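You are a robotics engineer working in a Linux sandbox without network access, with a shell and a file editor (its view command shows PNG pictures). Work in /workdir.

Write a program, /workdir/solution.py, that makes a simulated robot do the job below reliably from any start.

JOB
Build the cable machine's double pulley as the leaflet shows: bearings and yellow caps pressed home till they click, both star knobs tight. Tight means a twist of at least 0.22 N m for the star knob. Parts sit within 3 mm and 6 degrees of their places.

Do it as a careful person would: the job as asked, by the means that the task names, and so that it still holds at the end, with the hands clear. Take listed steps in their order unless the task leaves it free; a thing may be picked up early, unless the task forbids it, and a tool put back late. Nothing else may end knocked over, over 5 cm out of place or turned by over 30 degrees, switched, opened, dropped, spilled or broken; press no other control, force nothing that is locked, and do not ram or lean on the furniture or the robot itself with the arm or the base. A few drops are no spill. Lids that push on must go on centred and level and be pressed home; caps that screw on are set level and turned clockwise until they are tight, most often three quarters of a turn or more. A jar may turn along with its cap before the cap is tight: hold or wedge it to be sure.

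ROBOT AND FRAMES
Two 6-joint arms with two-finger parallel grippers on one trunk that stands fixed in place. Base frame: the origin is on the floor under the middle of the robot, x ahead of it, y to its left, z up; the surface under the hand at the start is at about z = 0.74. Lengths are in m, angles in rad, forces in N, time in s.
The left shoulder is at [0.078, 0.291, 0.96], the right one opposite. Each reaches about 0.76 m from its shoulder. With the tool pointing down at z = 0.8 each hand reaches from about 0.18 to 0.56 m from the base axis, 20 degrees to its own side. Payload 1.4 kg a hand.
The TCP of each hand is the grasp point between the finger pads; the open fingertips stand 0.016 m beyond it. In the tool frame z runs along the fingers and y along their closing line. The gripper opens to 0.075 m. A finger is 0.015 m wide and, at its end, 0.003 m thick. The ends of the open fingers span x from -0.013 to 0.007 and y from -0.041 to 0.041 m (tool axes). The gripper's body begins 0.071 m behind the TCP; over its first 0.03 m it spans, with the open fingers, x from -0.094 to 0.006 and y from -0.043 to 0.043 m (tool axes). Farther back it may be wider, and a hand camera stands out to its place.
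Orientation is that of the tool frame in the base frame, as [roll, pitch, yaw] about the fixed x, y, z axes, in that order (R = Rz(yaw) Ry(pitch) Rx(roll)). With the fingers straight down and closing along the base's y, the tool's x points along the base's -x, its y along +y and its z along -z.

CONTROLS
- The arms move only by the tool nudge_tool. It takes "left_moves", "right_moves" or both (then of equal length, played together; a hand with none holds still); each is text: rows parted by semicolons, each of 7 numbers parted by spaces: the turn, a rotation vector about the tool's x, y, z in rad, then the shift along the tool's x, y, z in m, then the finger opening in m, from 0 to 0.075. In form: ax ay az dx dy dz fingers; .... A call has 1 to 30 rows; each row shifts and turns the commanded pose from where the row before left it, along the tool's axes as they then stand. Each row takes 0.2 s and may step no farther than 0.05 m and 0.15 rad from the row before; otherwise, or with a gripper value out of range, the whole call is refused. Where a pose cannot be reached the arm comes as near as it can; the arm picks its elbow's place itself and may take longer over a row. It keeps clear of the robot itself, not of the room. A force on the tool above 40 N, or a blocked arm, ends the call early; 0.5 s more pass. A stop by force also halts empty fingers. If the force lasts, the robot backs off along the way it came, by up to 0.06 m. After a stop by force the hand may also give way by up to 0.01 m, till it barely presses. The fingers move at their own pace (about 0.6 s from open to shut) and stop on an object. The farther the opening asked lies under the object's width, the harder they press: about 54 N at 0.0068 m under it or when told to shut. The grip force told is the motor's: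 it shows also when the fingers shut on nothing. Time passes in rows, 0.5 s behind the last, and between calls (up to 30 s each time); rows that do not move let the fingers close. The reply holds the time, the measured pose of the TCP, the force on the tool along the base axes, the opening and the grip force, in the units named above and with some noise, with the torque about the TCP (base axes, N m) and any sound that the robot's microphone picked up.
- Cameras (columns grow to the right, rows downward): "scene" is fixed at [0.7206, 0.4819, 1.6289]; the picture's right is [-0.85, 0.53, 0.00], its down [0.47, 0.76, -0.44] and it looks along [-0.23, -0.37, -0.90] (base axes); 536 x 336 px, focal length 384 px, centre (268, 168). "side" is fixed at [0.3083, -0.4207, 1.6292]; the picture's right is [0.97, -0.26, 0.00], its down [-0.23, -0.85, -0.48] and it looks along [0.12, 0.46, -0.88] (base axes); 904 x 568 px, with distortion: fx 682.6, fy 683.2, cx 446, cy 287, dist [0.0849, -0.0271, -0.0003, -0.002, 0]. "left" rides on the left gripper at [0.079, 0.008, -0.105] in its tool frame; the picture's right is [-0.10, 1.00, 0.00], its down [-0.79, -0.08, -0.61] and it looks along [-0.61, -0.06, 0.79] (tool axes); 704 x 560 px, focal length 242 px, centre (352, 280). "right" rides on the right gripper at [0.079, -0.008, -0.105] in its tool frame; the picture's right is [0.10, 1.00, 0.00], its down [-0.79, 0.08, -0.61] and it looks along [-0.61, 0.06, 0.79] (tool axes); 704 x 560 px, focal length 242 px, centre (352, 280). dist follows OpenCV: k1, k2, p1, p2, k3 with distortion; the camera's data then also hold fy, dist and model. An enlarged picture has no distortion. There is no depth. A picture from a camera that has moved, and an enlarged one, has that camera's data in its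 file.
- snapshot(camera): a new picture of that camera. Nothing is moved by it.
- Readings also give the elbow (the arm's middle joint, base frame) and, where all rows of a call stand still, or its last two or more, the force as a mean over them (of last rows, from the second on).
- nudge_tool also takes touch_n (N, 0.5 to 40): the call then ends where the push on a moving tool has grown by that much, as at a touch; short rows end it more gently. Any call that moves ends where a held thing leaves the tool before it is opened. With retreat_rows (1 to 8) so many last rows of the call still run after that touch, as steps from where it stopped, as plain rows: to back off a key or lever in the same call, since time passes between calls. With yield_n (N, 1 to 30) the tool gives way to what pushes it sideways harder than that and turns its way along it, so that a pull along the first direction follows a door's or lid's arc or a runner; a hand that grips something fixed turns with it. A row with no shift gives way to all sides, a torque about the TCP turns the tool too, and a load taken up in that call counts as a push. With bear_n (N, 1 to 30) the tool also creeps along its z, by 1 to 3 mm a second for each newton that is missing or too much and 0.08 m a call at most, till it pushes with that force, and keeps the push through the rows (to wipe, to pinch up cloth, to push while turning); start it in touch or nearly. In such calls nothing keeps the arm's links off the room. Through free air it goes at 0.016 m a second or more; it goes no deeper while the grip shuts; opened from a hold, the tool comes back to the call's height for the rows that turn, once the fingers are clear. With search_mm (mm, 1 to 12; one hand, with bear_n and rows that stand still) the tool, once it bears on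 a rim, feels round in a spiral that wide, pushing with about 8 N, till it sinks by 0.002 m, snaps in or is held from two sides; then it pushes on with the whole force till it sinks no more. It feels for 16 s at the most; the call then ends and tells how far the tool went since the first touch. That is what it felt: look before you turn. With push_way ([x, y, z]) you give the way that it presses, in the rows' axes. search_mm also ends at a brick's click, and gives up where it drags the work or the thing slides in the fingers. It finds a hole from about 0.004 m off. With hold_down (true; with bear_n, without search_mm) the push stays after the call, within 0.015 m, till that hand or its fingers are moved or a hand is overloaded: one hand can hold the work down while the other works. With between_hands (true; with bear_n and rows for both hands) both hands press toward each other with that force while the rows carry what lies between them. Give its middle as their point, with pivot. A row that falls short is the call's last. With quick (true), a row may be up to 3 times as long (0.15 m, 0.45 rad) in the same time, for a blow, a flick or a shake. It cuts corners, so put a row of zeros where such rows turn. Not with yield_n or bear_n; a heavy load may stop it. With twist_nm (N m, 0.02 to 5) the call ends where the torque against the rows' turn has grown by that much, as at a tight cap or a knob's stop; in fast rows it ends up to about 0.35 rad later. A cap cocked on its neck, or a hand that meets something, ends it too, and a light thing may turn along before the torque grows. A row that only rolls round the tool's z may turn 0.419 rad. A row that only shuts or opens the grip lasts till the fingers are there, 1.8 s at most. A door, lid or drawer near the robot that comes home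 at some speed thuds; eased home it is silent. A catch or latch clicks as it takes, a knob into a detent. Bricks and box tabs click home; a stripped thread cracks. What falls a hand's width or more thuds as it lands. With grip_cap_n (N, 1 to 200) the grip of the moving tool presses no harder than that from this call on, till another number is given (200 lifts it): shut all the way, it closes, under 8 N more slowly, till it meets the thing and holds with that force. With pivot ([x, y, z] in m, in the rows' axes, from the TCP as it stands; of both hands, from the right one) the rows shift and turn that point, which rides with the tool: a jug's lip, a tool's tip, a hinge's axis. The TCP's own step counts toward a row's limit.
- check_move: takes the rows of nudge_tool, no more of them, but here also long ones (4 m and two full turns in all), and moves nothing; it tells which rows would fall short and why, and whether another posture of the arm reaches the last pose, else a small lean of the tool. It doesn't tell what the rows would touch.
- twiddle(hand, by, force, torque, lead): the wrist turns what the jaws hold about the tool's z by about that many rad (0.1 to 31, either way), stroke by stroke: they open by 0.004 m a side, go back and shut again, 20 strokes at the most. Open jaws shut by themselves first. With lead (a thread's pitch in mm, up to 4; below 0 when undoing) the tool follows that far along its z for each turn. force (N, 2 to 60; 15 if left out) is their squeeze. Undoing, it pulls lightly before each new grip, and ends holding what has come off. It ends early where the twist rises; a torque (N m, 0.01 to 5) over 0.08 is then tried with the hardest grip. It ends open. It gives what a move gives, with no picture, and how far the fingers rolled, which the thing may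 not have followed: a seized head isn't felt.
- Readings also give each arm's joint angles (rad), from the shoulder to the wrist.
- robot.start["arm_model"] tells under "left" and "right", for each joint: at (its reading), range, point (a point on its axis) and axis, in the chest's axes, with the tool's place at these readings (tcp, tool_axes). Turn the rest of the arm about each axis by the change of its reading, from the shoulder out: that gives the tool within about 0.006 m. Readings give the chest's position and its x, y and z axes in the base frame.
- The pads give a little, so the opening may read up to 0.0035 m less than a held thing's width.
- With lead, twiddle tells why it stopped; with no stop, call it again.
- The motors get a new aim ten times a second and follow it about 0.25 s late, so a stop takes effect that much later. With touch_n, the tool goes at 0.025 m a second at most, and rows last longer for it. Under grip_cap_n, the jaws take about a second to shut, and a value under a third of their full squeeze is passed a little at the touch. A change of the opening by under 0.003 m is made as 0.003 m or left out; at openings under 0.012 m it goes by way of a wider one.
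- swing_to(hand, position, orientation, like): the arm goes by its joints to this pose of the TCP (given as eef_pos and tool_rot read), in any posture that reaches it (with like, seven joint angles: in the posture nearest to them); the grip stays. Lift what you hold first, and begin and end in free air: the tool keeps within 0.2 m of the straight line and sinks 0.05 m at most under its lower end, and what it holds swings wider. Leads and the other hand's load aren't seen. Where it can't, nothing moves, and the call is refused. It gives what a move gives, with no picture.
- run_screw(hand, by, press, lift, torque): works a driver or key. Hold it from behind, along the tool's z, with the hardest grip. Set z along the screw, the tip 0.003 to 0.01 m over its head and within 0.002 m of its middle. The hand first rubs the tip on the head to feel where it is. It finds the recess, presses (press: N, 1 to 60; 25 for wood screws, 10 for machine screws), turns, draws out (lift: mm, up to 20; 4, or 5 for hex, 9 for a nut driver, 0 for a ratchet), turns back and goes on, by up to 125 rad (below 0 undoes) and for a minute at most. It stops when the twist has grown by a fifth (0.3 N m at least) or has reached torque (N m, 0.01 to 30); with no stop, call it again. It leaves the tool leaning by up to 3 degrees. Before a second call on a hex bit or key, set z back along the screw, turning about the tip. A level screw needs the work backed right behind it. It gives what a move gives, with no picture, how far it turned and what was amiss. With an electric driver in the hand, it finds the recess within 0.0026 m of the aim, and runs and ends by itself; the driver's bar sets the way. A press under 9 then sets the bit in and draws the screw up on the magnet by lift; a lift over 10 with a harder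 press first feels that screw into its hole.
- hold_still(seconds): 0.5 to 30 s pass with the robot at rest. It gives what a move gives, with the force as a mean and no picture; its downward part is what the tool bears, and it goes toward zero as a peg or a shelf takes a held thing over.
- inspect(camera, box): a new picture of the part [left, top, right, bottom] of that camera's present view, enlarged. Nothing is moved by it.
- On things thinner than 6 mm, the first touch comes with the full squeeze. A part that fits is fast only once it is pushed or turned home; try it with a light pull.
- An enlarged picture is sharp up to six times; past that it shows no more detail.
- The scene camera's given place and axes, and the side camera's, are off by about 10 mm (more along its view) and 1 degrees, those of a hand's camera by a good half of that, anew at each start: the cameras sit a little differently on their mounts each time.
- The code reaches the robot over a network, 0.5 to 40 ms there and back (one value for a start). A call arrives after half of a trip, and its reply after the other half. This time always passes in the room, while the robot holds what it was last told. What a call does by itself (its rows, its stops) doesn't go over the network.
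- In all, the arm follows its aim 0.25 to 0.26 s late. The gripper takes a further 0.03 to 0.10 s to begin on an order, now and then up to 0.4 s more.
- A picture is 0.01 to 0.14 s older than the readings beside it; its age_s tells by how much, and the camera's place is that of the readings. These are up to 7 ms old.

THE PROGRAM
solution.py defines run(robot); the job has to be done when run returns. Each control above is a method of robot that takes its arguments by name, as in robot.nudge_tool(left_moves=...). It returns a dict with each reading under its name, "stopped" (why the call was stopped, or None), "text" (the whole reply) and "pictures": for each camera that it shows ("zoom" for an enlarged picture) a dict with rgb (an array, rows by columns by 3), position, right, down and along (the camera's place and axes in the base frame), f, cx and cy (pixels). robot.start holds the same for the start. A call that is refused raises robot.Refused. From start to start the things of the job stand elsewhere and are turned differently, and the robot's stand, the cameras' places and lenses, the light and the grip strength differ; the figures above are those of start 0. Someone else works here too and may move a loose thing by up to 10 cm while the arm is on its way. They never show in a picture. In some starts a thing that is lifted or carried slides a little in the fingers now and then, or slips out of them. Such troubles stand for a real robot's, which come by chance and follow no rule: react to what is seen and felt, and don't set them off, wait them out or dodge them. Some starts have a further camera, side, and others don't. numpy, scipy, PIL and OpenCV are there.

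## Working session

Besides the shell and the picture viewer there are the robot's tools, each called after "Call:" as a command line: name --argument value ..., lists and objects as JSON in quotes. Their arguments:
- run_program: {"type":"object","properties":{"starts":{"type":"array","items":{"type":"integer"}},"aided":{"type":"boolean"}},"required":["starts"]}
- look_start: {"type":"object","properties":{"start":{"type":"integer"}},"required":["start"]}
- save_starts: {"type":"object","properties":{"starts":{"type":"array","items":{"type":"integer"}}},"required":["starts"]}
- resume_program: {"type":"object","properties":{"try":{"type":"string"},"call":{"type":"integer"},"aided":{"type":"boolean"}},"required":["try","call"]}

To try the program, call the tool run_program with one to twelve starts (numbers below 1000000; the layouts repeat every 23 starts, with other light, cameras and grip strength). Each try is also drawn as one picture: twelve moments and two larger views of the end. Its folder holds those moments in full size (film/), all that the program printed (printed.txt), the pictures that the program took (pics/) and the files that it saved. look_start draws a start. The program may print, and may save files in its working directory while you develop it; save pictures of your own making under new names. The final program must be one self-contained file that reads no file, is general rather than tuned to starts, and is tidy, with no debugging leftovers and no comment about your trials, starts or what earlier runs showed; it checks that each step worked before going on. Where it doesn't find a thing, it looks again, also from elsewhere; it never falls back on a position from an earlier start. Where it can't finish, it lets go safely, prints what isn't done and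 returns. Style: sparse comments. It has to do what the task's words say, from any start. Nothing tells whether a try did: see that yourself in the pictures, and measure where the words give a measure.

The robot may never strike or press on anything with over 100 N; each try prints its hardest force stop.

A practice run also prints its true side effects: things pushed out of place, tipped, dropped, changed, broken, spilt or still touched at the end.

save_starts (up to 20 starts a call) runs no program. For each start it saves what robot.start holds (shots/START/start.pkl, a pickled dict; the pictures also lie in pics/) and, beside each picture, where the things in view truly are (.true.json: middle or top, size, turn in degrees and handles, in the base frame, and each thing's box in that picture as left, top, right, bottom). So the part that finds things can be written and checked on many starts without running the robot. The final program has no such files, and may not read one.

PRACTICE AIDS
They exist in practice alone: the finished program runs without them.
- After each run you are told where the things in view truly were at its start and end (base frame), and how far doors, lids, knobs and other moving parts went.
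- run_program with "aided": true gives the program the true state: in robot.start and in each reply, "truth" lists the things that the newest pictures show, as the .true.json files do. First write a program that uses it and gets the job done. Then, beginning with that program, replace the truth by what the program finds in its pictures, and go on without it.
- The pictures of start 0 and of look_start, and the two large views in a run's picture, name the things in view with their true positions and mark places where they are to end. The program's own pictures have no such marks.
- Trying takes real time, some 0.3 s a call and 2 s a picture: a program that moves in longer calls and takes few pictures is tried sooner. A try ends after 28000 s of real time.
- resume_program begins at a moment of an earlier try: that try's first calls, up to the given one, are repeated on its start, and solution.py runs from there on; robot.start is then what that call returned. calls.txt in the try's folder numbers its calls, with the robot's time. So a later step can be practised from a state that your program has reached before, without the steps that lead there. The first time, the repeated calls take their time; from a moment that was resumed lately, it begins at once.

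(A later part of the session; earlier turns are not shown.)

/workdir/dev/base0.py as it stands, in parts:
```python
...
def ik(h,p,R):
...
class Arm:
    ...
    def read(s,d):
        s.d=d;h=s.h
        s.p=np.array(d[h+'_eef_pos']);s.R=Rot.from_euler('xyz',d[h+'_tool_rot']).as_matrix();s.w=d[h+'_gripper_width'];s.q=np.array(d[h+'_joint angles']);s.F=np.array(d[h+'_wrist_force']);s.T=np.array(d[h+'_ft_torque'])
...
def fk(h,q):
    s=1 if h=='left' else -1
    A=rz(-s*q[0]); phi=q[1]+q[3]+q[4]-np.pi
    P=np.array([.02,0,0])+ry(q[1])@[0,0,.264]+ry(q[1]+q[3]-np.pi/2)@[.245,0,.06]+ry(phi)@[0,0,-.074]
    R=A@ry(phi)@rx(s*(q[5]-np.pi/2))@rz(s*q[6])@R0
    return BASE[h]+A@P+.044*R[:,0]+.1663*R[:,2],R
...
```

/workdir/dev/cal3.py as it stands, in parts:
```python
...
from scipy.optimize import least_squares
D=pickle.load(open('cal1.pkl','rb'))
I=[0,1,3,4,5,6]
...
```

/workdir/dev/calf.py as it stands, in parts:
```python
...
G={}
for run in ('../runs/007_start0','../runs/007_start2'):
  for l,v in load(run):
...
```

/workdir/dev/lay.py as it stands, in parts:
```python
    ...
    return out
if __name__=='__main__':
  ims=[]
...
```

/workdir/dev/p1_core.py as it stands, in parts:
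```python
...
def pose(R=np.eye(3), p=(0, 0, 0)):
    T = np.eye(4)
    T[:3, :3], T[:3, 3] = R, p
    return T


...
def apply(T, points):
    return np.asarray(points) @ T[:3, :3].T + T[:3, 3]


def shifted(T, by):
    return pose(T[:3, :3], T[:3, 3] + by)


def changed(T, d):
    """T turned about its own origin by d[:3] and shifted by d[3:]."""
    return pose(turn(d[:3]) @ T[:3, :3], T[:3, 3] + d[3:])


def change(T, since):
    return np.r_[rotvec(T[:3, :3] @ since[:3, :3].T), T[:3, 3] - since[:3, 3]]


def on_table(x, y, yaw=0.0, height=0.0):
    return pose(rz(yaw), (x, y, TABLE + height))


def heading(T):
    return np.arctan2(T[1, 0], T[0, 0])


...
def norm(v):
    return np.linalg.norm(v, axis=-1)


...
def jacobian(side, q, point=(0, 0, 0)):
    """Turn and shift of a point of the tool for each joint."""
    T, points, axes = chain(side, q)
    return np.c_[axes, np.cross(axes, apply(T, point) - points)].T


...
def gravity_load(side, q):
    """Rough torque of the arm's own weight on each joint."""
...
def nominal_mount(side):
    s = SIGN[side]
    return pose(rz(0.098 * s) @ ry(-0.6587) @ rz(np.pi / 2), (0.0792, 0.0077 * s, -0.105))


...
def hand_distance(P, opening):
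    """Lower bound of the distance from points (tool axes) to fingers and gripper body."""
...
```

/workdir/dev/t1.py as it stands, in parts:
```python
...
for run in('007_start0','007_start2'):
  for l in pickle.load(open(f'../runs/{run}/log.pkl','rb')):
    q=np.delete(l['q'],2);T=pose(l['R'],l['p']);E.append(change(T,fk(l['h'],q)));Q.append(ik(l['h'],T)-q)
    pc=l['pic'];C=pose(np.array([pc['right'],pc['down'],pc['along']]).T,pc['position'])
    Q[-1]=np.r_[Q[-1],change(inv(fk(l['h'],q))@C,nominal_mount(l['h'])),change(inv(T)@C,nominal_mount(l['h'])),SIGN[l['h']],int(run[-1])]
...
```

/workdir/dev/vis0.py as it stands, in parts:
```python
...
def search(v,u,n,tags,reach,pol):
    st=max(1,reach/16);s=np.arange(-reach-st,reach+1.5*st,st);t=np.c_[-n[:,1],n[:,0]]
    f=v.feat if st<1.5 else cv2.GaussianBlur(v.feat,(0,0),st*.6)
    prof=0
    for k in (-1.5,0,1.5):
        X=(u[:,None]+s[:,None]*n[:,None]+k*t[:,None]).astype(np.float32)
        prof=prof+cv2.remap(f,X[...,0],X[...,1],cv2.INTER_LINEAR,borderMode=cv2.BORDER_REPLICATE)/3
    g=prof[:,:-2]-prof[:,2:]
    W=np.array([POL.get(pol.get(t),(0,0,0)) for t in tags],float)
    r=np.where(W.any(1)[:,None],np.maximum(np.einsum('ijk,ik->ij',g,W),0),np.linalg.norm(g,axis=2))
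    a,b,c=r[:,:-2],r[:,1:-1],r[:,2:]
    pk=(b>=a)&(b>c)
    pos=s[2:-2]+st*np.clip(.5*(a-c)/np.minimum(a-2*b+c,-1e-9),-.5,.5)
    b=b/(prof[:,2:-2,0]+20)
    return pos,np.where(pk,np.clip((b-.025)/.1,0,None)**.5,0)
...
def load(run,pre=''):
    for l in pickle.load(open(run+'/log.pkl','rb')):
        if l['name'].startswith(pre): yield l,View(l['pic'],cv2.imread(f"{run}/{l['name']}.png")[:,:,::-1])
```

View /workdir/pics/m.png

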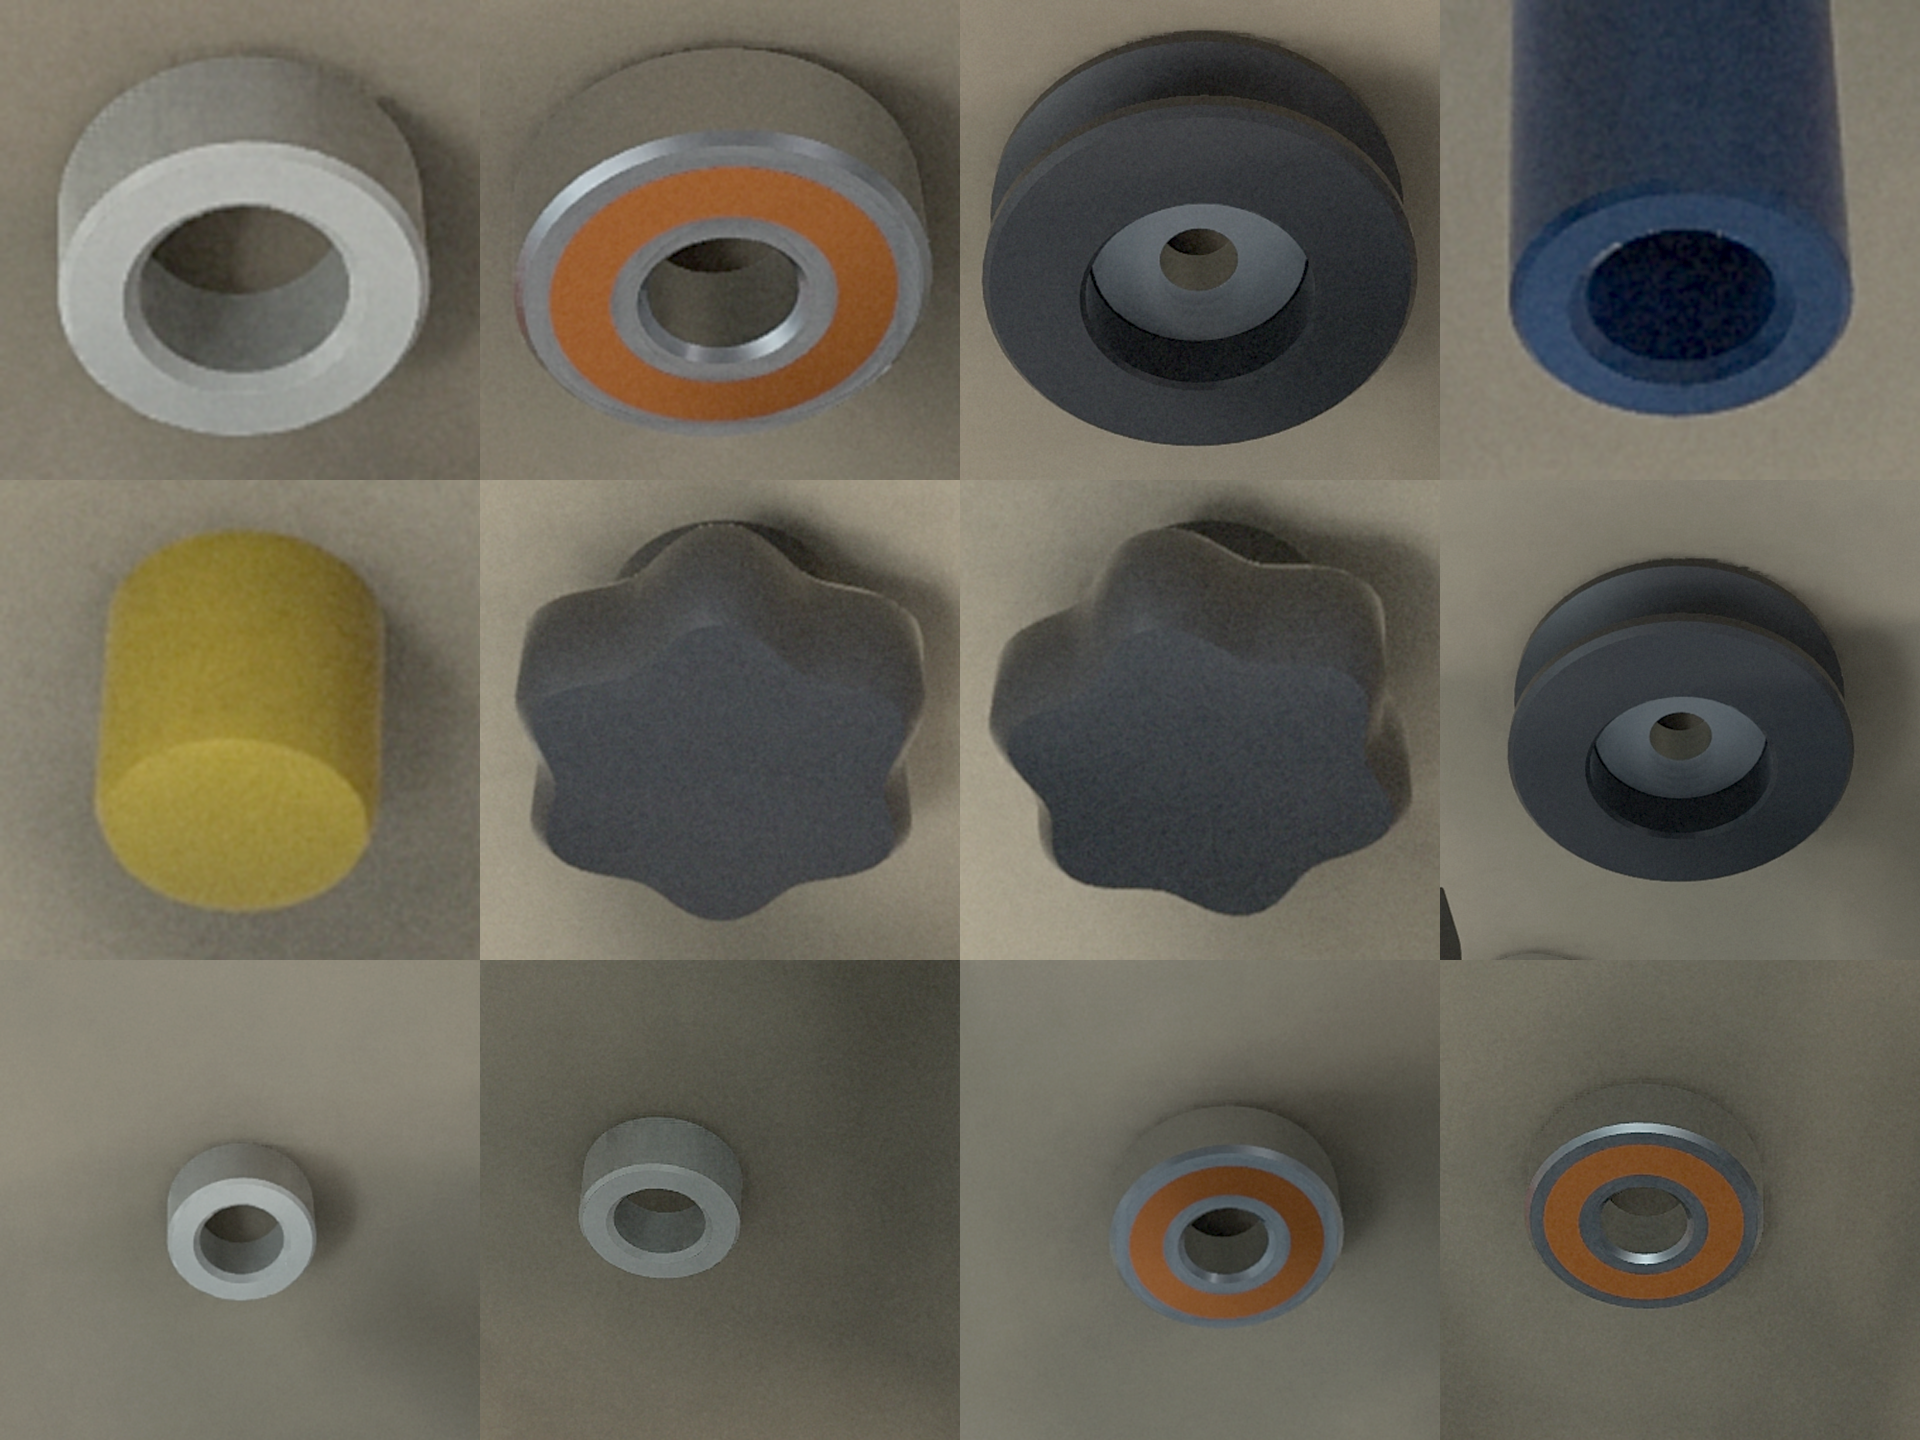

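```bash
cd /workdir/dev; cat > p2_vision.py <<'E'


# ---------------------------------------------------------------- edge models
# An edge sample is a row: point, tangent, outward normal, and how the colour differs inside from outside.
# A solid is (x, y, bore, radius, bottom, top, lobe); it hides what lies behind it.

ANY, LIGHT, DARK = (0, 0, 0), (1, 0, 0), (-1, 0, 0)
RED, LIT_RED, ORANGE = (0, 1, 0), (0.7, 0.7, 0), (0, 0.7, 0.7)
YELLOW, BLUE = (0, 0, 1), (0, -0.7, -0.7)


def line(a, b, normal, colour, n):
    a, b = np.array(a, float), np.array(b, float)
    points = a + (b - a) * (np.arange(n)[:, None] + 0.5) / n
    return np.c_[points, np.tile(np.r_[(b - a) / norm(b - a), normal, colour], (n, 1))]


def rim(eye, r, z, colour, n=32, chamfer=0.0, sense=1, x=0.0, lobe=0.0):
    """A circular edge; of a chamfer, the outermost edge that the eye sees."""
    a = (np.arange(n) + 0.5) * 2 * np.pi / n
    radial, along = np.c_[np.cos(a), np.sin(a), 0 * a], np.c_[-np.sin(a), np.cos(a), 0 * a]
    radius = (r + lobe * np.cos(6 * a))[:, None]
    points = [x, 0, z] + radius * radial
    tangent = radius * along - 6 * lobe * np.sin(6 * a)[:, None] * radial
    seen = np.sum((sense * radial + UP) * (eye - points), axis=1) > 0
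    points -= chamfer * np.where(seen[:, None], UP, sense * radial)
    return np.c_[points, tangent / norm(tangent)[:, None], sense * radial, np.tile(colour, (n, 1))]


def flanks(eye, r, z0, z1, colour, n, x=0.0):
    toward = np.arctan2(eye[1], eye[0] - x)
    spread = np.arccos(min(1.0, r / (np.hypot(eye[0] - x, eye[1]) + 1e-9)))
    normals = [np.array([np.cos(a), np.sin(a), 0]) for a in (toward - spread, toward + spread)]
    return np.vstack([line([x, 0, z0] + r * n, [x, 0, z1] + r * n, n, colour, count) for n, count in zip(normals, (n, n))])


def tube(bore, r, z0, z1, chamfer=0.0, x=0.0, lobe=0.0):
    return [(x, 0, bore, r, z0, z1 - chamfer, lobe), (x, 0, bore and bore + chamfer, r - chamfer, z0, z1, lobe)]


def slab(eye, thick, n):
    corners = np.array([[1, 1], [-1, 1], [-1, -1], [1, -1]]) * [HALF_LENGTH, HALF_WIDTH]
    edges = []
    for i, count in enumerate((n, n // 2, n, n // 2)):
        a, b = corners[i], corners[(i + 1) % 4]
        normal = np.r_[(a + b) / norm(a + b), 0]
        near = (eye[:2] - a) @ normal[:2] > 0
        edges.append(line([*a, thick], [*b, thick], normal, LIT_RED if near else RED, count))
        if near:
            edges.append(line([*a, 0], [*b, 0], normal, RED, count // 2))
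    return edges


HALF_LENGTH, HALF_WIDTH = 92 * MM, 27.85 * MM
AXLES, POSTS = (-41 * MM, 41 * MM), (-81 * MM, 0.0, 81 * MM)
AXLE_TOP, POST_TOP, PLATE_TOP = 59.4 * MM, 54.4 * MM, 3.95 * MM
D = dict(sp_r=9.5, sp_h=8., sp_c=.5, sp_b=5.4, sp_bc=.8,
         be_r=15., be_h=9., be_c=.8, be_o=12.6, be_i=8.2, be_z=8.9, be_b=5.4, be_bc=.8,
         sh_r=29., sh_h=18., sh_c=.8, sh_p=15.1, sh_pc=.8, sh_f=9., sh_b=5.6, sh_z=.5,
         sl_r=8., sl_h=35., sl_c=.5, sl_b=4.5, sl_bc=1.,
         ca_r=7.5, ca_h=14., ca_c=.6, ca_r0=7.5,
         kn_t=16.8, kn_tl=1.7, kn_h=24., kn_b=17.6, kn_bl=1.8, kn_z=13., kn_u=11.)
class _D:
    def __getattr__(s, k): return D[k] * MM
d = _D()


def plate_shape(eye):
    edges, solids = slab(eye, PLATE_TOP, 44), []
    for x in POSTS + AXLES:
        r, top, chamfer = (4.87 * MM, AXLE_TOP, 0.94 * MM) if x in AXLES else (3.87 * MM, POST_TOP, 1.25 * MM)
        edges += [flanks(eye, r, 0.01, top - 0.003, ANY, 10, x), rim(eye, r - chamfer, top, ANY, 20, x=x),
                  rim(eye, r, top - chamfer, ANY, 16, x=x)]
        solids += tube(0, r, 0, top, chamfer, x)
    return edges, solids


def spacer_shape(eye):
    return ([rim(eye, d.sp_r, d.sp_h, LIGHT, 48, d.sp_c), rim(eye, d.sp_b, d.sp_h, LIGHT, 32, d.sp_bc, -1),
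             rim(eye, d.sp_r, 0.4 * MM, ANY, 24)], tube(d.sp_b, d.sp_r, 0, d.sp_h, d.sp_bc))


def bearing_shape(eye):
    return ([rim(eye, d.be_o, d.be_z, ORANGE, 56), rim(eye, d.be_i, d.be_z, ORANGE, 36, sense=-1),
             rim(eye, d.be_r, d.be_h, ANY, 24, d.be_c), rim(eye, d.be_b, d.be_h, ANY, 16, d.be_bc, -1)],
            tube(d.be_b, d.be_r, 0, d.be_h, d.be_c))


def sheave_shape(eye):
    return ([rim(eye, d.sh_r, d.sh_h, DARK, 56, d.sh_c), rim(eye, d.sh_r, d.sh_z, DARK, 48),
             rim(eye, d.sh_p, d.sh_h, ANY, 36, d.sh_pc, -1), rim(eye, d.sh_p - .0004, d.sh_f, LIGHT, 36),
             rim(eye, d.sh_b, d.sh_f, ANY, 20, sense=-1)],
            tube(d.sh_p, d.sh_r, 0, d.sh_h, d.sh_c) + tube(d.sh_b, d.sh_r, 0, d.sh_f))


def sleeve_shape(eye):
    return ([rim(eye, d.sl_r, d.sl_h, BLUE, 36, d.sl_c), rim(eye, d.sl_b, d.sl_h, BLUE, 24, d.sl_bc, -1),
             rim(eye, d.sl_r, 0.3 * MM, BLUE, 36), flanks(eye, d.sl_r, 1 * MM, 33 * MM, BLUE, 16)],
            tube(d.sl_b, d.sl_r, 0, d.sl_h, d.sl_c))


def cap_shape(eye):
    return ([rim(eye, d.ca_r, d.ca_h, YELLOW, 40, d.ca_c), rim(eye, d.ca_r0, 0.1 * MM, YELLOW, 40),
             flanks(eye, d.ca_r0, 1 * MM, 12 * MM, YELLOW, 10)], tube(0, d.ca_r0, 0, d.ca_h, d.ca_c))


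def knob_shape(eye):
    return ([rim(eye, d.kn_t, d.kn_h, ANY, 72, lobe=d.kn_tl), rim(eye, d.kn_b, d.kn_z, DARK, 72, lobe=d.kn_bl),
             rim(eye, d.kn_u, 0, DARK, 24)],
            tube(0, d.kn_b, d.kn_z, d.kn_h, d.kn_b - d.kn_t + .0003, lobe=d.kn_bl) + tube(0, d.kn_u, 0, d.kn_z))


def finger_shape(opening):
    def shape(_eye):
        edges = []
        for s in (-1, 1):
            for a, b, normal, n in (((6.23, 2.99, 14), (6.12, 6.32, -4), (0, s, 0), 14),
                                    ((6.2, 7.03, -10), (6.23, 14.54, -28), (0, s, 0), 14),
                                    ((5.92, 1.2, 16), (5.92, 2.2, 16), (0, 0, 1), 5),
                                    ((4, 0, 15.54), (-4, 0, 15.5), (0, -s, 0), 10),
                                    ((-6.78, 0, 13.5), (-23.48, 0.1, -6), (0, -s, 0), 14)):
                a, b = ((np.array(p) * MM + [0, opening / 2, 0]) * [1, s, 1] for p in (a, b))
                edges.append(line(a, b, normal, DARK, n))
        return edges, []
    return shape


def inside(P, solids, margin):
    hit = np.zeros(P.shape[:-1], bool)
    for x, y, bore, radius, z0, z1, lobe in solids:
        level = (P[..., 2] > z0 - margin) & (P[..., 2] < z1 + margin)
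        dx, dy = P[..., 0][level] - x, P[..., 1][level] - y
        r = np.hypot(dx, dy)
        outer = radius + margin + (lobe and lobe * np.cos(6 * np.arctan2(dy, dx)))
        hit[level] |= (r < outer) & ((r > bore - margin) | (bore == 0))
    return hit


# ---------------------------------------------------------------- pictures

RAY = np.r_[np.arange(0.6, 4, 0.7), np.arange(4, 30, 1.5), np.arange(30, 120, 3)] * MM


def sample(image, u):
    u = u.astype(np.float32)
    return cv2.remap(image, u[..., 0], u[..., 1], cv2.INTER_LINEAR, borderMode=cv2.BORDER_REPLICATE)


class Match:
    """A fitted pose with its information matrix and the share of edges found."""

    def __init__(self, T, information=np.zeros((6, 6)), quality=0.0, count=0):
        self.T, self.information, self.quality, self.count = T, information, quality, count


class View:
    """One picture with its camera's pose, and what is known to stand in the way."""

    def __init__(self, picture, T=None):
        self.rgb, self.f = picture['rgb'], picture['f']
        self.centre = np.array([picture['cx'], picture['cy']]) - 0.5
        self.size = np.array(self.rgb.shape[1::-1])
        if T is None:
            U, _, V = np.linalg.svd(np.array([picture['right'], picture['down'], picture['along']]).T)
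            T = pose(U @ V, picture['position'])
        self.T = T
        self.hand, self.screens = None, []
        r, g, b = cv2.split(cv2.GaussianBlur(self.rgb.astype(np.float32), (0, 0), 0.7))
        self.features = cv2.merge([(r + g + b) / 3, 1.2 * (r - g), 1.2 * (g - b)])

    def project(self, P):
        X = apply(inv(self.T), P)
        return self.centre + self.f * X[..., :2] / np.maximum(X[..., 2:], 1e-3)

    def scale(self, p):
        """Pixels to a metre at p."""
        return self.f / max(apply(inv(self.T), p)[2], 0.03)

    def shows(self, P, border=3):
        u = self.project(P)
        return (apply(inv(self.T), P)[..., 2] > 0.02) & ((u > border) & (u < self.size - 1 - border)).all(-1)

    def rays(self, P):
        way = self.T[:3, 3] - P
        return P[:, None] + RAY[:, None] * (way / norm(way)[:, None])[:, None]

    def screened(self, rays):
        hit = np.zeros(len(rays), bool)
        if self.hand is not None:
            tool, opening = self.hand
            hit |= (hand_distance(apply(inv(tool), rays), opening) < np.minimum(0.03 * RAY, MM)).any(1)
        for T, solids in self.screens:
            hit |= inside(apply(inv(T), rays), solids, 0.4 * MM).any(1)
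        return hit

    def edges(self, shape, T):
        """The visible edge samples: points, their pixels, their normals in the picture, their colours."""
        edges, solids = shape(inv(T)[:3] @ self.T[:, 3])
        E = np.vstack(edges)
        E = E[self.shows(apply(T, E[:, :3]))]
        rays = self.rays(apply(T, E[:, :3]))
        E = E[~(inside(apply(inv(T), rays), solids, -0.25 * MM).any(1) | self.screened(rays))]
        u, ahead, out = (self.project(apply(T, E[:, :3] + 1e-4 * w)) for w in (0, E[:, 3:6], E[:, 6:9]))
        n = (ahead - u)[:, ::-1] * [1, -1]
        n *= (np.where(np.sum(n * (out - u), axis=1) < 0, -1, 1) / (norm(n) + 1e-12))[:, None]
        return E[:, :3], u, n, E[:, 9:]

    def blurred(self, sigma):
        return self.features if sigma < 0.9 else cv2.GaussianBlur(self.features, (0, 0), sigma)

    @staticmethod
    def strength(step, brightness, colours):
        """How much a colour step looks like the expected edge."""
        signed = np.maximum(np.einsum('ijk,ik->ij', step, colours), 0)
        contrast = np.where(colours.any(1)[:, None], signed, norm(step)) / (brightness + 20)
        return np.sqrt(np.clip((contrast - 0.025) / 0.1, 0, None))

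    def search(self, shape, T, shifts, step):
        """Scores the shape at T moved by each of the shifts, which lie a step apart."""
        P, _, n, colours = self.edges(shape, T)
        if len(P) < 10:
            return np.zeros(len(shifts))
        gap = max(1.0, 0.6 * step * self.scale(T[:3, 3]))
        image = self.blurred(gap * 0.8)
        u = self.project(apply(T, P)[:, None] + shifts)
        a, b = sample(image, u - gap * n[:, None]), sample(image, u + gap * n[:, None])
        found = self.strength(a - b, (a[..., 0] + b[..., 0]) / 2, colours)
        return np.mean(np.minimum(found, 1.5) * ((u > 0) & (u < self.size - 1)).all(-1), axis=0)

    def peaks(self, u, n, colours, reach):
        """Candidate edges along each normal: their offsets in pixels and their strengths."""
        step = max(1.0, reach / 14)
        along = np.arange(-reach - 2 * step, reach + 2.5 * step, step)
        image, across = self.blurred(0.6 * step), n[:, ::-1] * [-1, 1]
        profile = sum(sample(image, (u + k * across)[:, None] + along[:, None] * n[:, None]) for k in (-1.5, 0, 1.5)) / 3
        s = self.strength(profile[:, :-2] - profile[:, 2:], profile[:, 1:-1, 0], colours) ** 2
        a, b, c = s[:, :-2], s[:, 1:-1], s[:, 2:]
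        at = along[2:-2] + step * np.clip(0.5 * (a - c) / np.minimum(a - 2 * b + c, -1e-9), -0.5, 0.5)
        return at, np.where((b >= a) & (b > c), np.sqrt(b), 0)

    def fit(self, shape, T, sigma, reaches, prior=None):
        """Pulls the shape onto the picture's edges; sigma tells how far its pose may stray from the prior."""
        prior = T if prior is None else prior
        stiffness = np.diag(np.array(sigma, float) ** -2)
        for reach in reaches:
            P, u, n, colours = self.edges(shape, T)
            if len(P) < 12:
                return Match(T)
            reach = max(3.0, reach * self.scale(apply(T, P).mean(0)))
            at, strength = self.peaks(u, n, colours, reach)
            rows = np.arange(len(P))
            for spread in np.geomspace(0.6 * reach, max(0.8, 0.2 * reach), 5):
                X = apply(T, P)
                moved = np.sum((self.project(X) - u) * n, axis=1)
                best = np.argmax(np.minimum(strength, 1.6) * np.exp(-0.5 * ((at - moved[:, None]) / spread) ** 2), axis=1)
                error, found = at[rows, best] - moved, strength[rows, best]
                weight = np.minimum(found, 1) / (1 + (error / (0.6 * spread)) ** 2) ** 2 / (2 * spread) ** 2
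                C = apply(inv(self.T), X)
                G = self.f / C[:, 2:] * np.c_[n, -np.sum(n * C[:, :2], axis=1) / C[:, 2]] @ self.T[:3, :3].T
                J = np.c_[np.cross(X - T[:3, 3], G), G]
                information = J.T @ (J * weight[:, None])
                T = changed(T, np.linalg.solve(information + stiffness, J.T @ (weight * error) - stiffness @ change(T, prior)))
        good = (np.abs(error) < max(1.0, 0.2 * MM * self.scale(T[:3, 3]))) & (found > 0.3)
        return Match(T, information, good.mean(), good.sum())
E
cat > lib.py <<'E'
import pickle,glob,json,sys,time
for _f in ('p1_core','p2_vision','p3_arm','p4_table','p5_job'):
    import os
    if os.path.exists(f'/workdir/dev/{_f}.py'): exec(compile(open(f'/workdir/dev/{_f}.py').read(),_f,'exec'))
np.set_printoptions(precision=4,suppress=True,linewidth=170)
def draw(v,shape,T,name=None,crop=False,im=None):
    im=np.ascontiguousarray(v.rgb[:,:,::-1]).copy() if im is None else im
    P,u,n,c=v.edges(shape,T)
    if len(P):
        at,s=v.peaks(u,n,c,3);ok=((s>.3)&(np.abs(at)<max(1,.0002*v.scale(T[:3,3])))).any(1)
        for p,w in zip(u,ok): cv2.circle(im,tuple(np.int32(p*16)),14,(0,255,0) if w else (255,0,255),-1,cv2.LINE_AA,4)
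        if crop:
            c=u.mean(0);r=int(np.abs(u-c).max()*1.3)+5;im=cv2.getRectSubPix(im,(2*r,2*r),tuple(c))
    if name: cv2.imwrite(name,im)
    return im
E
cat > p3_arm.py <<'E'


# ---------------------------------------------------------------- calibration

class Calibration:
    """Kalman filter over each arm's joint offsets, sag and camera mount, and the axle plate's place."""
    PRIOR = np.r_[0.012, 0.035, 0.03, 0.04, 0.035, 0.05, 0.0015, 0.002, 0.003, 0.003, [0.008] * 3, [0.004] * 3]
    PLAY = np.array([2.5, 1.5, 1.5, 2.0, 3.0, 3.5]) * 1e-3

    def __init__(self):
        mean = np.zeros(16)
        mean[6:10] = 0.001, 0.002, 0.002, 0.003
        self.x = np.r_[mean, mean, 0, 0, 0]
        self.P = np.diag(np.r_[self.PRIOR, self.PRIOR, 1, 1, 1] ** 2)
        self.block = {'left': np.arange(16), 'right': np.arange(16, 32)}

    def link_error(self, side, q, x=None):
        x = (self.x if x is None else x)[self.block[side]]
        load = gravity_load(side, q)
        return x[:6] + np.r_[0, x[6:10] * [load[1], load[2], np.tanh(load[3] / 0.2), np.tanh(load[4] / 0.1)], 0]

    def tool(self, side, q, x=None):
        return fk(side, q + self.link_error(side, q, x))

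    def mount(self, side, x=None):
        return changed(nominal_mount(side), (self.x if x is None else x)[self.block[side]][10:])

    def camera(self, side, q, x=None):
        return self.tool(side, q, x) @ self.mount(side, x)

    def plate(self):
        return on_table(*self.x[32:])

    def plate_moved(self, T, shift, angle):
        self.x[32:] = T[0, 3], T[1, 3], heading(T)
        self.P[32:], self.P[:, 32:] = 0, 0
        self.P[32:, 32:] = np.diag([shift, shift, angle]) ** 2

    def update(self, residual, noise):
        x = self.x.copy()
        for _ in range(3):
            r = residual(x)
            H = np.array([residual(x + 1e-5 * e) - r for e in np.eye(len(x))]).T / 1e-5
            gain = self.P @ H.T @ np.linalg.inv(H @ self.P @ H.T + noise)
            x = self.x - gain @ (r + H @ (self.x - x))
        keep = np.eye(len(x)) - gain @ H
        self.x, self.P = x, keep @ self.P @ keep.T + gain @ noise @ gain.T

    def see_fingers(self, side, view, match):
        seen = inv(view.T) @ match.T
        self.update(lambda x: change(view.T @ inv(self.mount(side, x)), view.T @ seen),
                    np.linalg.inv(match.information + np.eye(6)) + np.diag([4e-3] * 3 + [1e-4] * 3) ** 2)

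    def see_plate(self, side, q, view, match):
        seen = inv(view.T) @ match.T
        J = jacobian(side, q, apply(inv(self.tool(side, q)), match.T[:3, 3])) * self.PLAY
        self.update(lambda x: change(self.camera(side, q, x) @ seen, on_table(*x[32:])),
                    np.linalg.inv(match.information + np.eye(6)) + J @ J.T + np.diag([1e-3] * 3 + [3e-4] * 3) ** 2)
E
cat > cal4.py <<'E'
from lib import *
def load(run):
    for l in pickle.load(open(run+'/log.pkl','rb')):
        l['pic']['rgb']=cv2.imread(f"{run}/{l['name']}.png")[:,:,::-1];l['q']=ik(l['h'],pose(l['R'],l['p']));yield l
old={(x[4],x[0]['name']):x[2] for x in pickle.load(open('cal1.pkl','rb'))}
out=[]
for run in ('../runs/007_start0','../runs/007_start2'):
    cal=Calibration();L=list(load(run))
    for h in SIGN:
        l=[l for l in L if l['h']==h and l['name'].endswith('1w')][0]
        for l in [l]+[l for l in L if l['h']==h and l['name'][:2]=='sl' and l['name'][-1]=='1'][:1]:
            v=View(l['pic'],cal.mount(h));m=v.fit(finger_shape(l['w']),pose(),[.01]*3+[.005]*3,[.01,.005,.002,.001] if v.f<300 else [.002,.001,.0005])
            cal.see_fingers(h,v,m);print(h,m.quality,cal.x[cal.block[h]][10:]*1e3)
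    first=True
    for l in L:
        if not l['name'].startswith('pl_'): continue
        h=l['h'];v=View(l['pic'],cal.camera(h,l['q']));v.hand=(cal.tool(h,l['q']),l['w']);t0=time.time()
        m=v.fit(plate_shape,v.T@old[run,l['name']],[.05]*3+[.01]*3,[.002,.001,.0005]);t1=time.time()
        if first or l['name']=='pl_right00': cal.plate_moved(m.T,.03,.1)
        first=False
        e=change(m.T,cal.plate())
        if m.quality>.7: cal.see_plate(h,l['q'],v,m)
        if int(l['name'][-2:]) in(0,1,2,3,8,15): print(l['name'],'%.2f'%m.quality,np.round(e*1e3,1),np.round(np.sqrt(np.diag(np.linalg.inv(m.information)))*1e3,2),'%.2f %.2f'%(t1-t0,time.time()-t1))
    print(np.round(cal.x*1e3,1))
    for l in L:
        k=l['name'][:-2]
        if k in('spacer','bearing','sheave','sleeve','cap','knob'):
            h=l['h'];out.append((k,l,cal.camera(h,l['q']),cal.tool(h,l['q'])))
pickle.dump(out,open('cal4.pkl','wb'))
E
python3 cal4.py
```

```text
left 0.7368421052631579 [-1.0937  0.7896  1.8392  0.4384 -2.9814  3.4894]
left 0.9850746268656716 [-5.7461  1.2857  9.0081 -0.3643 -2.4659  5.2015]
right 0.6578947368421053 [ 2.0476  0.2231  0.7964  0.5473 -3.6794  0.1858]
right 0.9864864864864865 [ 5.4817 -3.5491  0.5379  0.6733 -3.5832  0.1439]
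pl_left00 0.84 [-25.    0.3   0.    0.    0.   -3.2] [1.99 1.81 1.18 0.07 0.08 0.12] 0.01 0.02
pl_left01 0.81 [  4.2 -14.4  -4.6   1.7  -1.8   0. ] [2.25 3.05 1.42 0.29 0.12 0.38] 0.01 0.02
pl_left02 0.27 [ 2.3 -0.2 -0.1 14.   2.5 -0.3] [5.53 5.38 3.   0.23 0.24 0.45] 0.01 0.00
pl_left03 0.82 [-2.1 -6.  -4.1 -0.2 -0.5 -0.4] [2.36 1.68 1.15 0.06 0.09 0.15] 0.02 0.02
pl_left08 0.82 [ 2.9  1.1 -0.1  0.4  0.9 -0.9] [2.22 2.61 1.27 0.14 0.08 0.29] 0.01 0.02
pl_left15 0.45 [  9.6   3.6  -4.4 -18.1  -1.8  -0.3] [2.56 7.58 2.23 0.65 0.15 0.59] 0.01 0.00
pl_right00 0.81 [ 1.7 37.1 -0.1  0.   0.  -7. ] [2.37 2.03 1.71 0.07 0.12 0.13] 0.02 0.02
pl_right01 0.84 [-34.1   9.    4.1  -1.9  -9.7  -0.5] [2.18 2.11 1.84 0.11 0.13 0.19] 0.01 0.02
pl_right02 0.78 [ 3.7 -0.3  2.5 -1.2  0.3 -0.3] [2.6  2.02 1.36 0.1  0.11 0.22] 0.01 0.02
pl_right03 0.83 [ 0.6 -3.7 -2.9 -0.2 -0.3  0.9] [2.18 2.08 1.26 0.26 0.08 0.21] 0.01 0.02
pl_right08 0.76 [-1.8  0.2 -5.2  1.2 -1.2 -0.6] [2.59 2.   1.89 0.1  0.14 0.17] 0.02 0.02
pl_right15 0.81 [-1.   1.  -7.   1.1  3.2  0.8] [2.18 2.18 1.99 0.16 0.15 0.23] 0.01 0.02
[ -0.1  -0.3  -4.2  19.9  -2.7 -45.7   0.2   2.5   3.3   2.5  -5.4   9.5  10.   -1.2  -2.4   4.5  -4.6   1.1  -8.2 -27.4  29.7  45.8  -0.1   2.5   3.3   3.7  12.2  -3.9
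   5.8   0.9  -2.3  -0.  430.2  69.8  74.8]
left 0.8947368421052632 [-0.2271  1.4835  1.0552  3.4234 -1.0001  0.7857]
left 0.9821428571428571 [-0.6289 -0.668   2.233   3.7631 -0.8991  0.1805]
right 1.0 [-1.1421 -0.0488 -1.6476 -0.9177  3.7398 -1.8877]
right 0.9743589743589743 [-1.8194 -1.7298 -1.9872 -0.7335  3.615  -2.2962]
pl_left00 0.85 [ 4.7 32.8  0.1  0.   0.  -7.5] [2.46 2.07 1.28 0.08 0.31 0.31] 0.01 0.02
pl_left01 0.79 [11.2  2.8 -4.6 -2.   0.1  0.6] [2.3  1.81 1.13 0.08 0.09 0.16] 0.02 0.02
pl_left02 0.84 [-3.9  4.6 -1.1 -0.1  0.6  0.3] [2.08 1.97 1.52 0.09 0.24 0.23] 0.02 0.02
pl_left03 0.80 [ 0.1 -5.2 -4.3 -0.8 -1.4 -0.4] [2.03 2.36 1.12 0.09 0.09 0.16] 0.02 0.02
pl_left08 0.84 [-4.7  1.3 -2.6 -0.2 -0.8 -0.8] [2.17 2.95 1.39 0.11 0.09 0.23] 0.02 0.02
pl_left15 0.78 [ 1.1 -1.9  0.7  0.5  1.  -0.9] [2.41 3.   1.48 0.12 0.1  0.24] 0.02 0.02
pl_right00 0.89 [-21.3  24.1  -0.3   0.    0.   -8.2] [1.76 2.09 1.48 0.1  0.06 0.11] 0.02 0.02
pl_right01 0.35 [ -6.6 -37.6  -1.6   0.2   5.4  -3.7] [2.95 2.61 2.17 0.14 0.18 0.27] 0.01 0.00
pl_right02 0.86 [-1.8  8.5 12.6 -3.4  1.4 -0.9] [1.9  2.19 0.99 0.08 0.16 0.2 ] 0.01 0.02
pl_right03 0.86 [ 3.5 -0.1 -3.1  0.9  0.2  0.3] [1.64 2.38 1.36 0.11 0.11 0.16] 0.02 0.02
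pl_right08 0.84 [ 1.9  1.1 -1.8 -0.7  0.   0.9] [1.96 2.68 2.13 0.14 0.08 0.13] 0.02 0.02
pl_right15 0.84 [ 1.   1.6  2.3  0.4 -0.3 -0. ] [2.59 2.31 1.14 0.08 0.23 0.27] 0.02 0.02
[    0.2   -12.     -2.2   -23.9    11.9     3.7     0.8     2.3     2.6     3.8     2.3     7.5     4.6     2.9    -0.3    -0.5    -0.4    -2.8    -5.6   -21.2    -1.2
    -5.6     0.3     2.1     2.3     4.3    -1.5     1.     -2.5    -1.      3.6    -2.5   490.9    65.6 -1495.3]
```

```bash
cd /workdir/dev; cat > cal5.py <<'E'
from lib import *
import lib
data=pickle.load(open('cal4.pkl','rb'))
def caldims(kind,shape,items,fixed,iters=8,sig=[.008,.008,.5,.02,.02,.02]):
    pre=kind[:2]+'_';names=[k for k in D if k.startswith(pre) and k not in fixed];n=len(names);D0=dict(D)
    for it in range(iters):
        A=np.eye(n)/1.0**2;b=np.array([(D[k]-D0[k])/1.0**2 for k in names]);Q=[]
        for I in items:
            v,T,T0=I;reach=[.0012,.001,.0008,.0006,.0005,.0004,.0004,.0004][it]
            m=v.fit(shape,T,sig,[reach,reach],T0);T=I[1]=m.T;Q.append(m.quality)
            P,u,nn,c=v.edges(shape,T);rp=max(3,reach*v.scale(T[:3,3]));at,s=v.peaks(u,nn,c,rp)
            k=np.argmax(np.minimum(s,1.6)*np.exp(-.5*(at/(.5*rp))**2),1);e=at[np.arange(len(P)),k];w=np.minimum(s[np.arange(len(P)),k],1)/(1+(e/(.35*rp))**2)**2/2**2
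            eye=inv(T)[:3]@v.T[:,3];E0=np.vstack(shape(eye)[0])[:,:3];idx=[np.flatnonzero((E0==p).all(1))[0] for p in P]
            res=lambda T:np.sum((v.project(apply(T,np.vstack(shape(eye)[0])[idx,:3]))-u)*nn,1)
            J=[]
            for kk in names:
                D[kk]+=1e-3;J.append(res(T)/1e-3);D[kk]-=1e-3
            for j in range(6): J.append(res(changed(T,np.eye(6)[j]*1e-6))/1e-6)
            J=np.clip(np.array(J).T,-1e5,1e5);J[:,:n]=np.where(np.abs(J[:,:n])>50,0,J[:,:n]);H=J.T@(J*w[:,None]);g=-J.T@(w*e);L=np.diag(np.array(sig)**-2.);H[n:,n:]+=L;g[n:]+=L@change(T,T0)
            S=H[:n,n:]@np.linalg.inv(H[n:,n:]);A=A+H[:n,:n]-S@H[n:,:n];b=b+g[:n]-S@g[n:]
        for k,dx in zip(names,-np.linalg.solve(A,b)): D[k]+=dx
    print(kind,np.round(Q,2),{k:round(float(D[k]),2) for k in names},'\n  z',np.round([(I[1][2,3]-TABLE)*1e3 for I in items],1),'\n  tilt',[np.round(change(I[1],I[2])[:2]*1e3).tolist() for I in items])
def grid(r,s):
    a=np.arange(-r,r+s/2,s);return np.array([[x,y,0] for x in a for y in a])
if __name__=='__main__':
  ims=[]
  for kind,fixed in (('spacer',['sp_r','sp_h']),('bearing',['be_r','be_h']),('sheave',['sh_r','sh_h']),('sleeve',['sl_r','sl_h']),('cap',['ca_r','ca_h']),('knob',['kn_h','kn_t'])):
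    shape=getattr(lib,kind+'_shape');items=[]
    for k,l,C,Tt in data:
        if k!=kind: continue
        v=View(l['pic'],C);v.hand=(Tt,l['w'])
        G=grid(.03,.001);best=(0,)
        for yaw in (np.arange(0,1.04,.13) if kind=='knob' else [0]):
            T=on_table(*l['p'][:2],yaw);s=v.search(shape,T,G,.001)
            if s.max()>best[0]: best=(s.max(),shifted(T,G[s.argmax()]))
        T0=best[1];m=v.fit(shape,T0,[.008,.008,.5,.02,.02,.02],[.003,.002,.001]);items.append([v,m.T,T0]);print(l['name'],'%.2f'%best[0],end=' ')
    print();caldims(kind,shape,items,fixed)
    ims+=[cv2.resize(draw(v,shape,T,crop=True),(380,380)) for v,T,_ in items[:3]]
  ims+=[ims[0]*0]*(20-len(ims));cv2.imwrite('../pics/m.png',np.vstack([np.hstack(ims[i:i+5]) for i in range(0,20,5)]))
E
python3 cal5.py
```

```text
spacerl1 1.43 spacerl2 1.37 spacerr1 1.44 spacerl1 1.42 spacerl2 1.39 spacerr1 1.42 spacerr2 1.37 
spacer [0.96 0.95 0.98 0.97 0.95 0.99 0.98] {'sp_c': 0.72, 'sp_b': 5.34, 'sp_bc': 1.0} 
  z [ 0.3  0.7  2.7 -0.4  1.9  1.   3.6] 
  tilt [[1.0, 0.0], [0.0, 1.0], [1.0, -0.0], [0.0, 0.0], [-1.0, -0.0], [0.0, -0.0], [2.0, -0.0]]
bearingl1 1.45 bearingl2 1.46 bearingl1 1.46 bearingl2 1.45 bearingr1 1.45 
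bearing [0.98 0.95 0.97 0.96 0.98] {'be_c': 0.9, 'be_o': 12.5, 'be_i': 8.16, 'be_z': 8.96, 'be_b': 5.42, 'be_bc': 1.01} 
  z [-1.1 -1.3 -0.3 -1.3  1.7] 
  tilt [[2.0, -0.0], [3.0, -0.0], [0.0, -1.0], [3.0, 0.0], [1.0, -1.0]]
sheavel1 1.22 sheavel2 1.25 sheavel1 1.25 sheavel2 1.22 
sheave [0.86 0.87 0.86 0.86] {'sh_c': 1.12, 'sh_p': 15.39, 'sh_pc': 0.87, 'sh_f': 8.87, 'sh_b': 5.38, 'sh_z': 0.86} 
  z [-0.9 -1.1 -1.4 -1.1] 
  tilt [[4.0, -0.0], [3.0, -1.0], [4.0, 0.0], [5.0, 2.0]]
sleevel1 1.44 sleevel2 1.45 sleever1 1.45 sleever2 1.45 sleevel1 1.45 sleever1 1.43 sleever2 1.43 
sleeve [0.95 0.98 0.9  0.93 0.96 0.99 0.98] {'sl_c': 0.89, 'sl_b': 4.36, 'sl_bc': 1.06} 
  z [ 0.6 -0.4 -1.8 -2.3  2.2 -2.4 -2.6] 
  tilt [[-2.0, 1.0], [-0.0, -0.0], [2.0, -0.0], [1.0, -1.0], [-3.0, 3.0], [-1.0, -3.0], [-4.0, -2.0]]
capr1 1.35 
cap [0.9] {'ca_c': 0.18, 'ca_r0': 7.92} 
  z [-7.2] 
  tilt [[-1.0, 0.0]]
knobr1 1.07 knobr2 1.16 knobl1 1.12 
knob [0.77 0.76 0.88] {'kn_tl': 1.61, 'kn_b': 18.06, 'kn_bl': 1.78, 'kn_z': 12.64, 'kn_u': 11.42} 
  z [-2.4 -3.2  1.2] 
  tilt [[-1.0, 1.0], [-1.0, 1.0], [-2.0, 1.0]]
```

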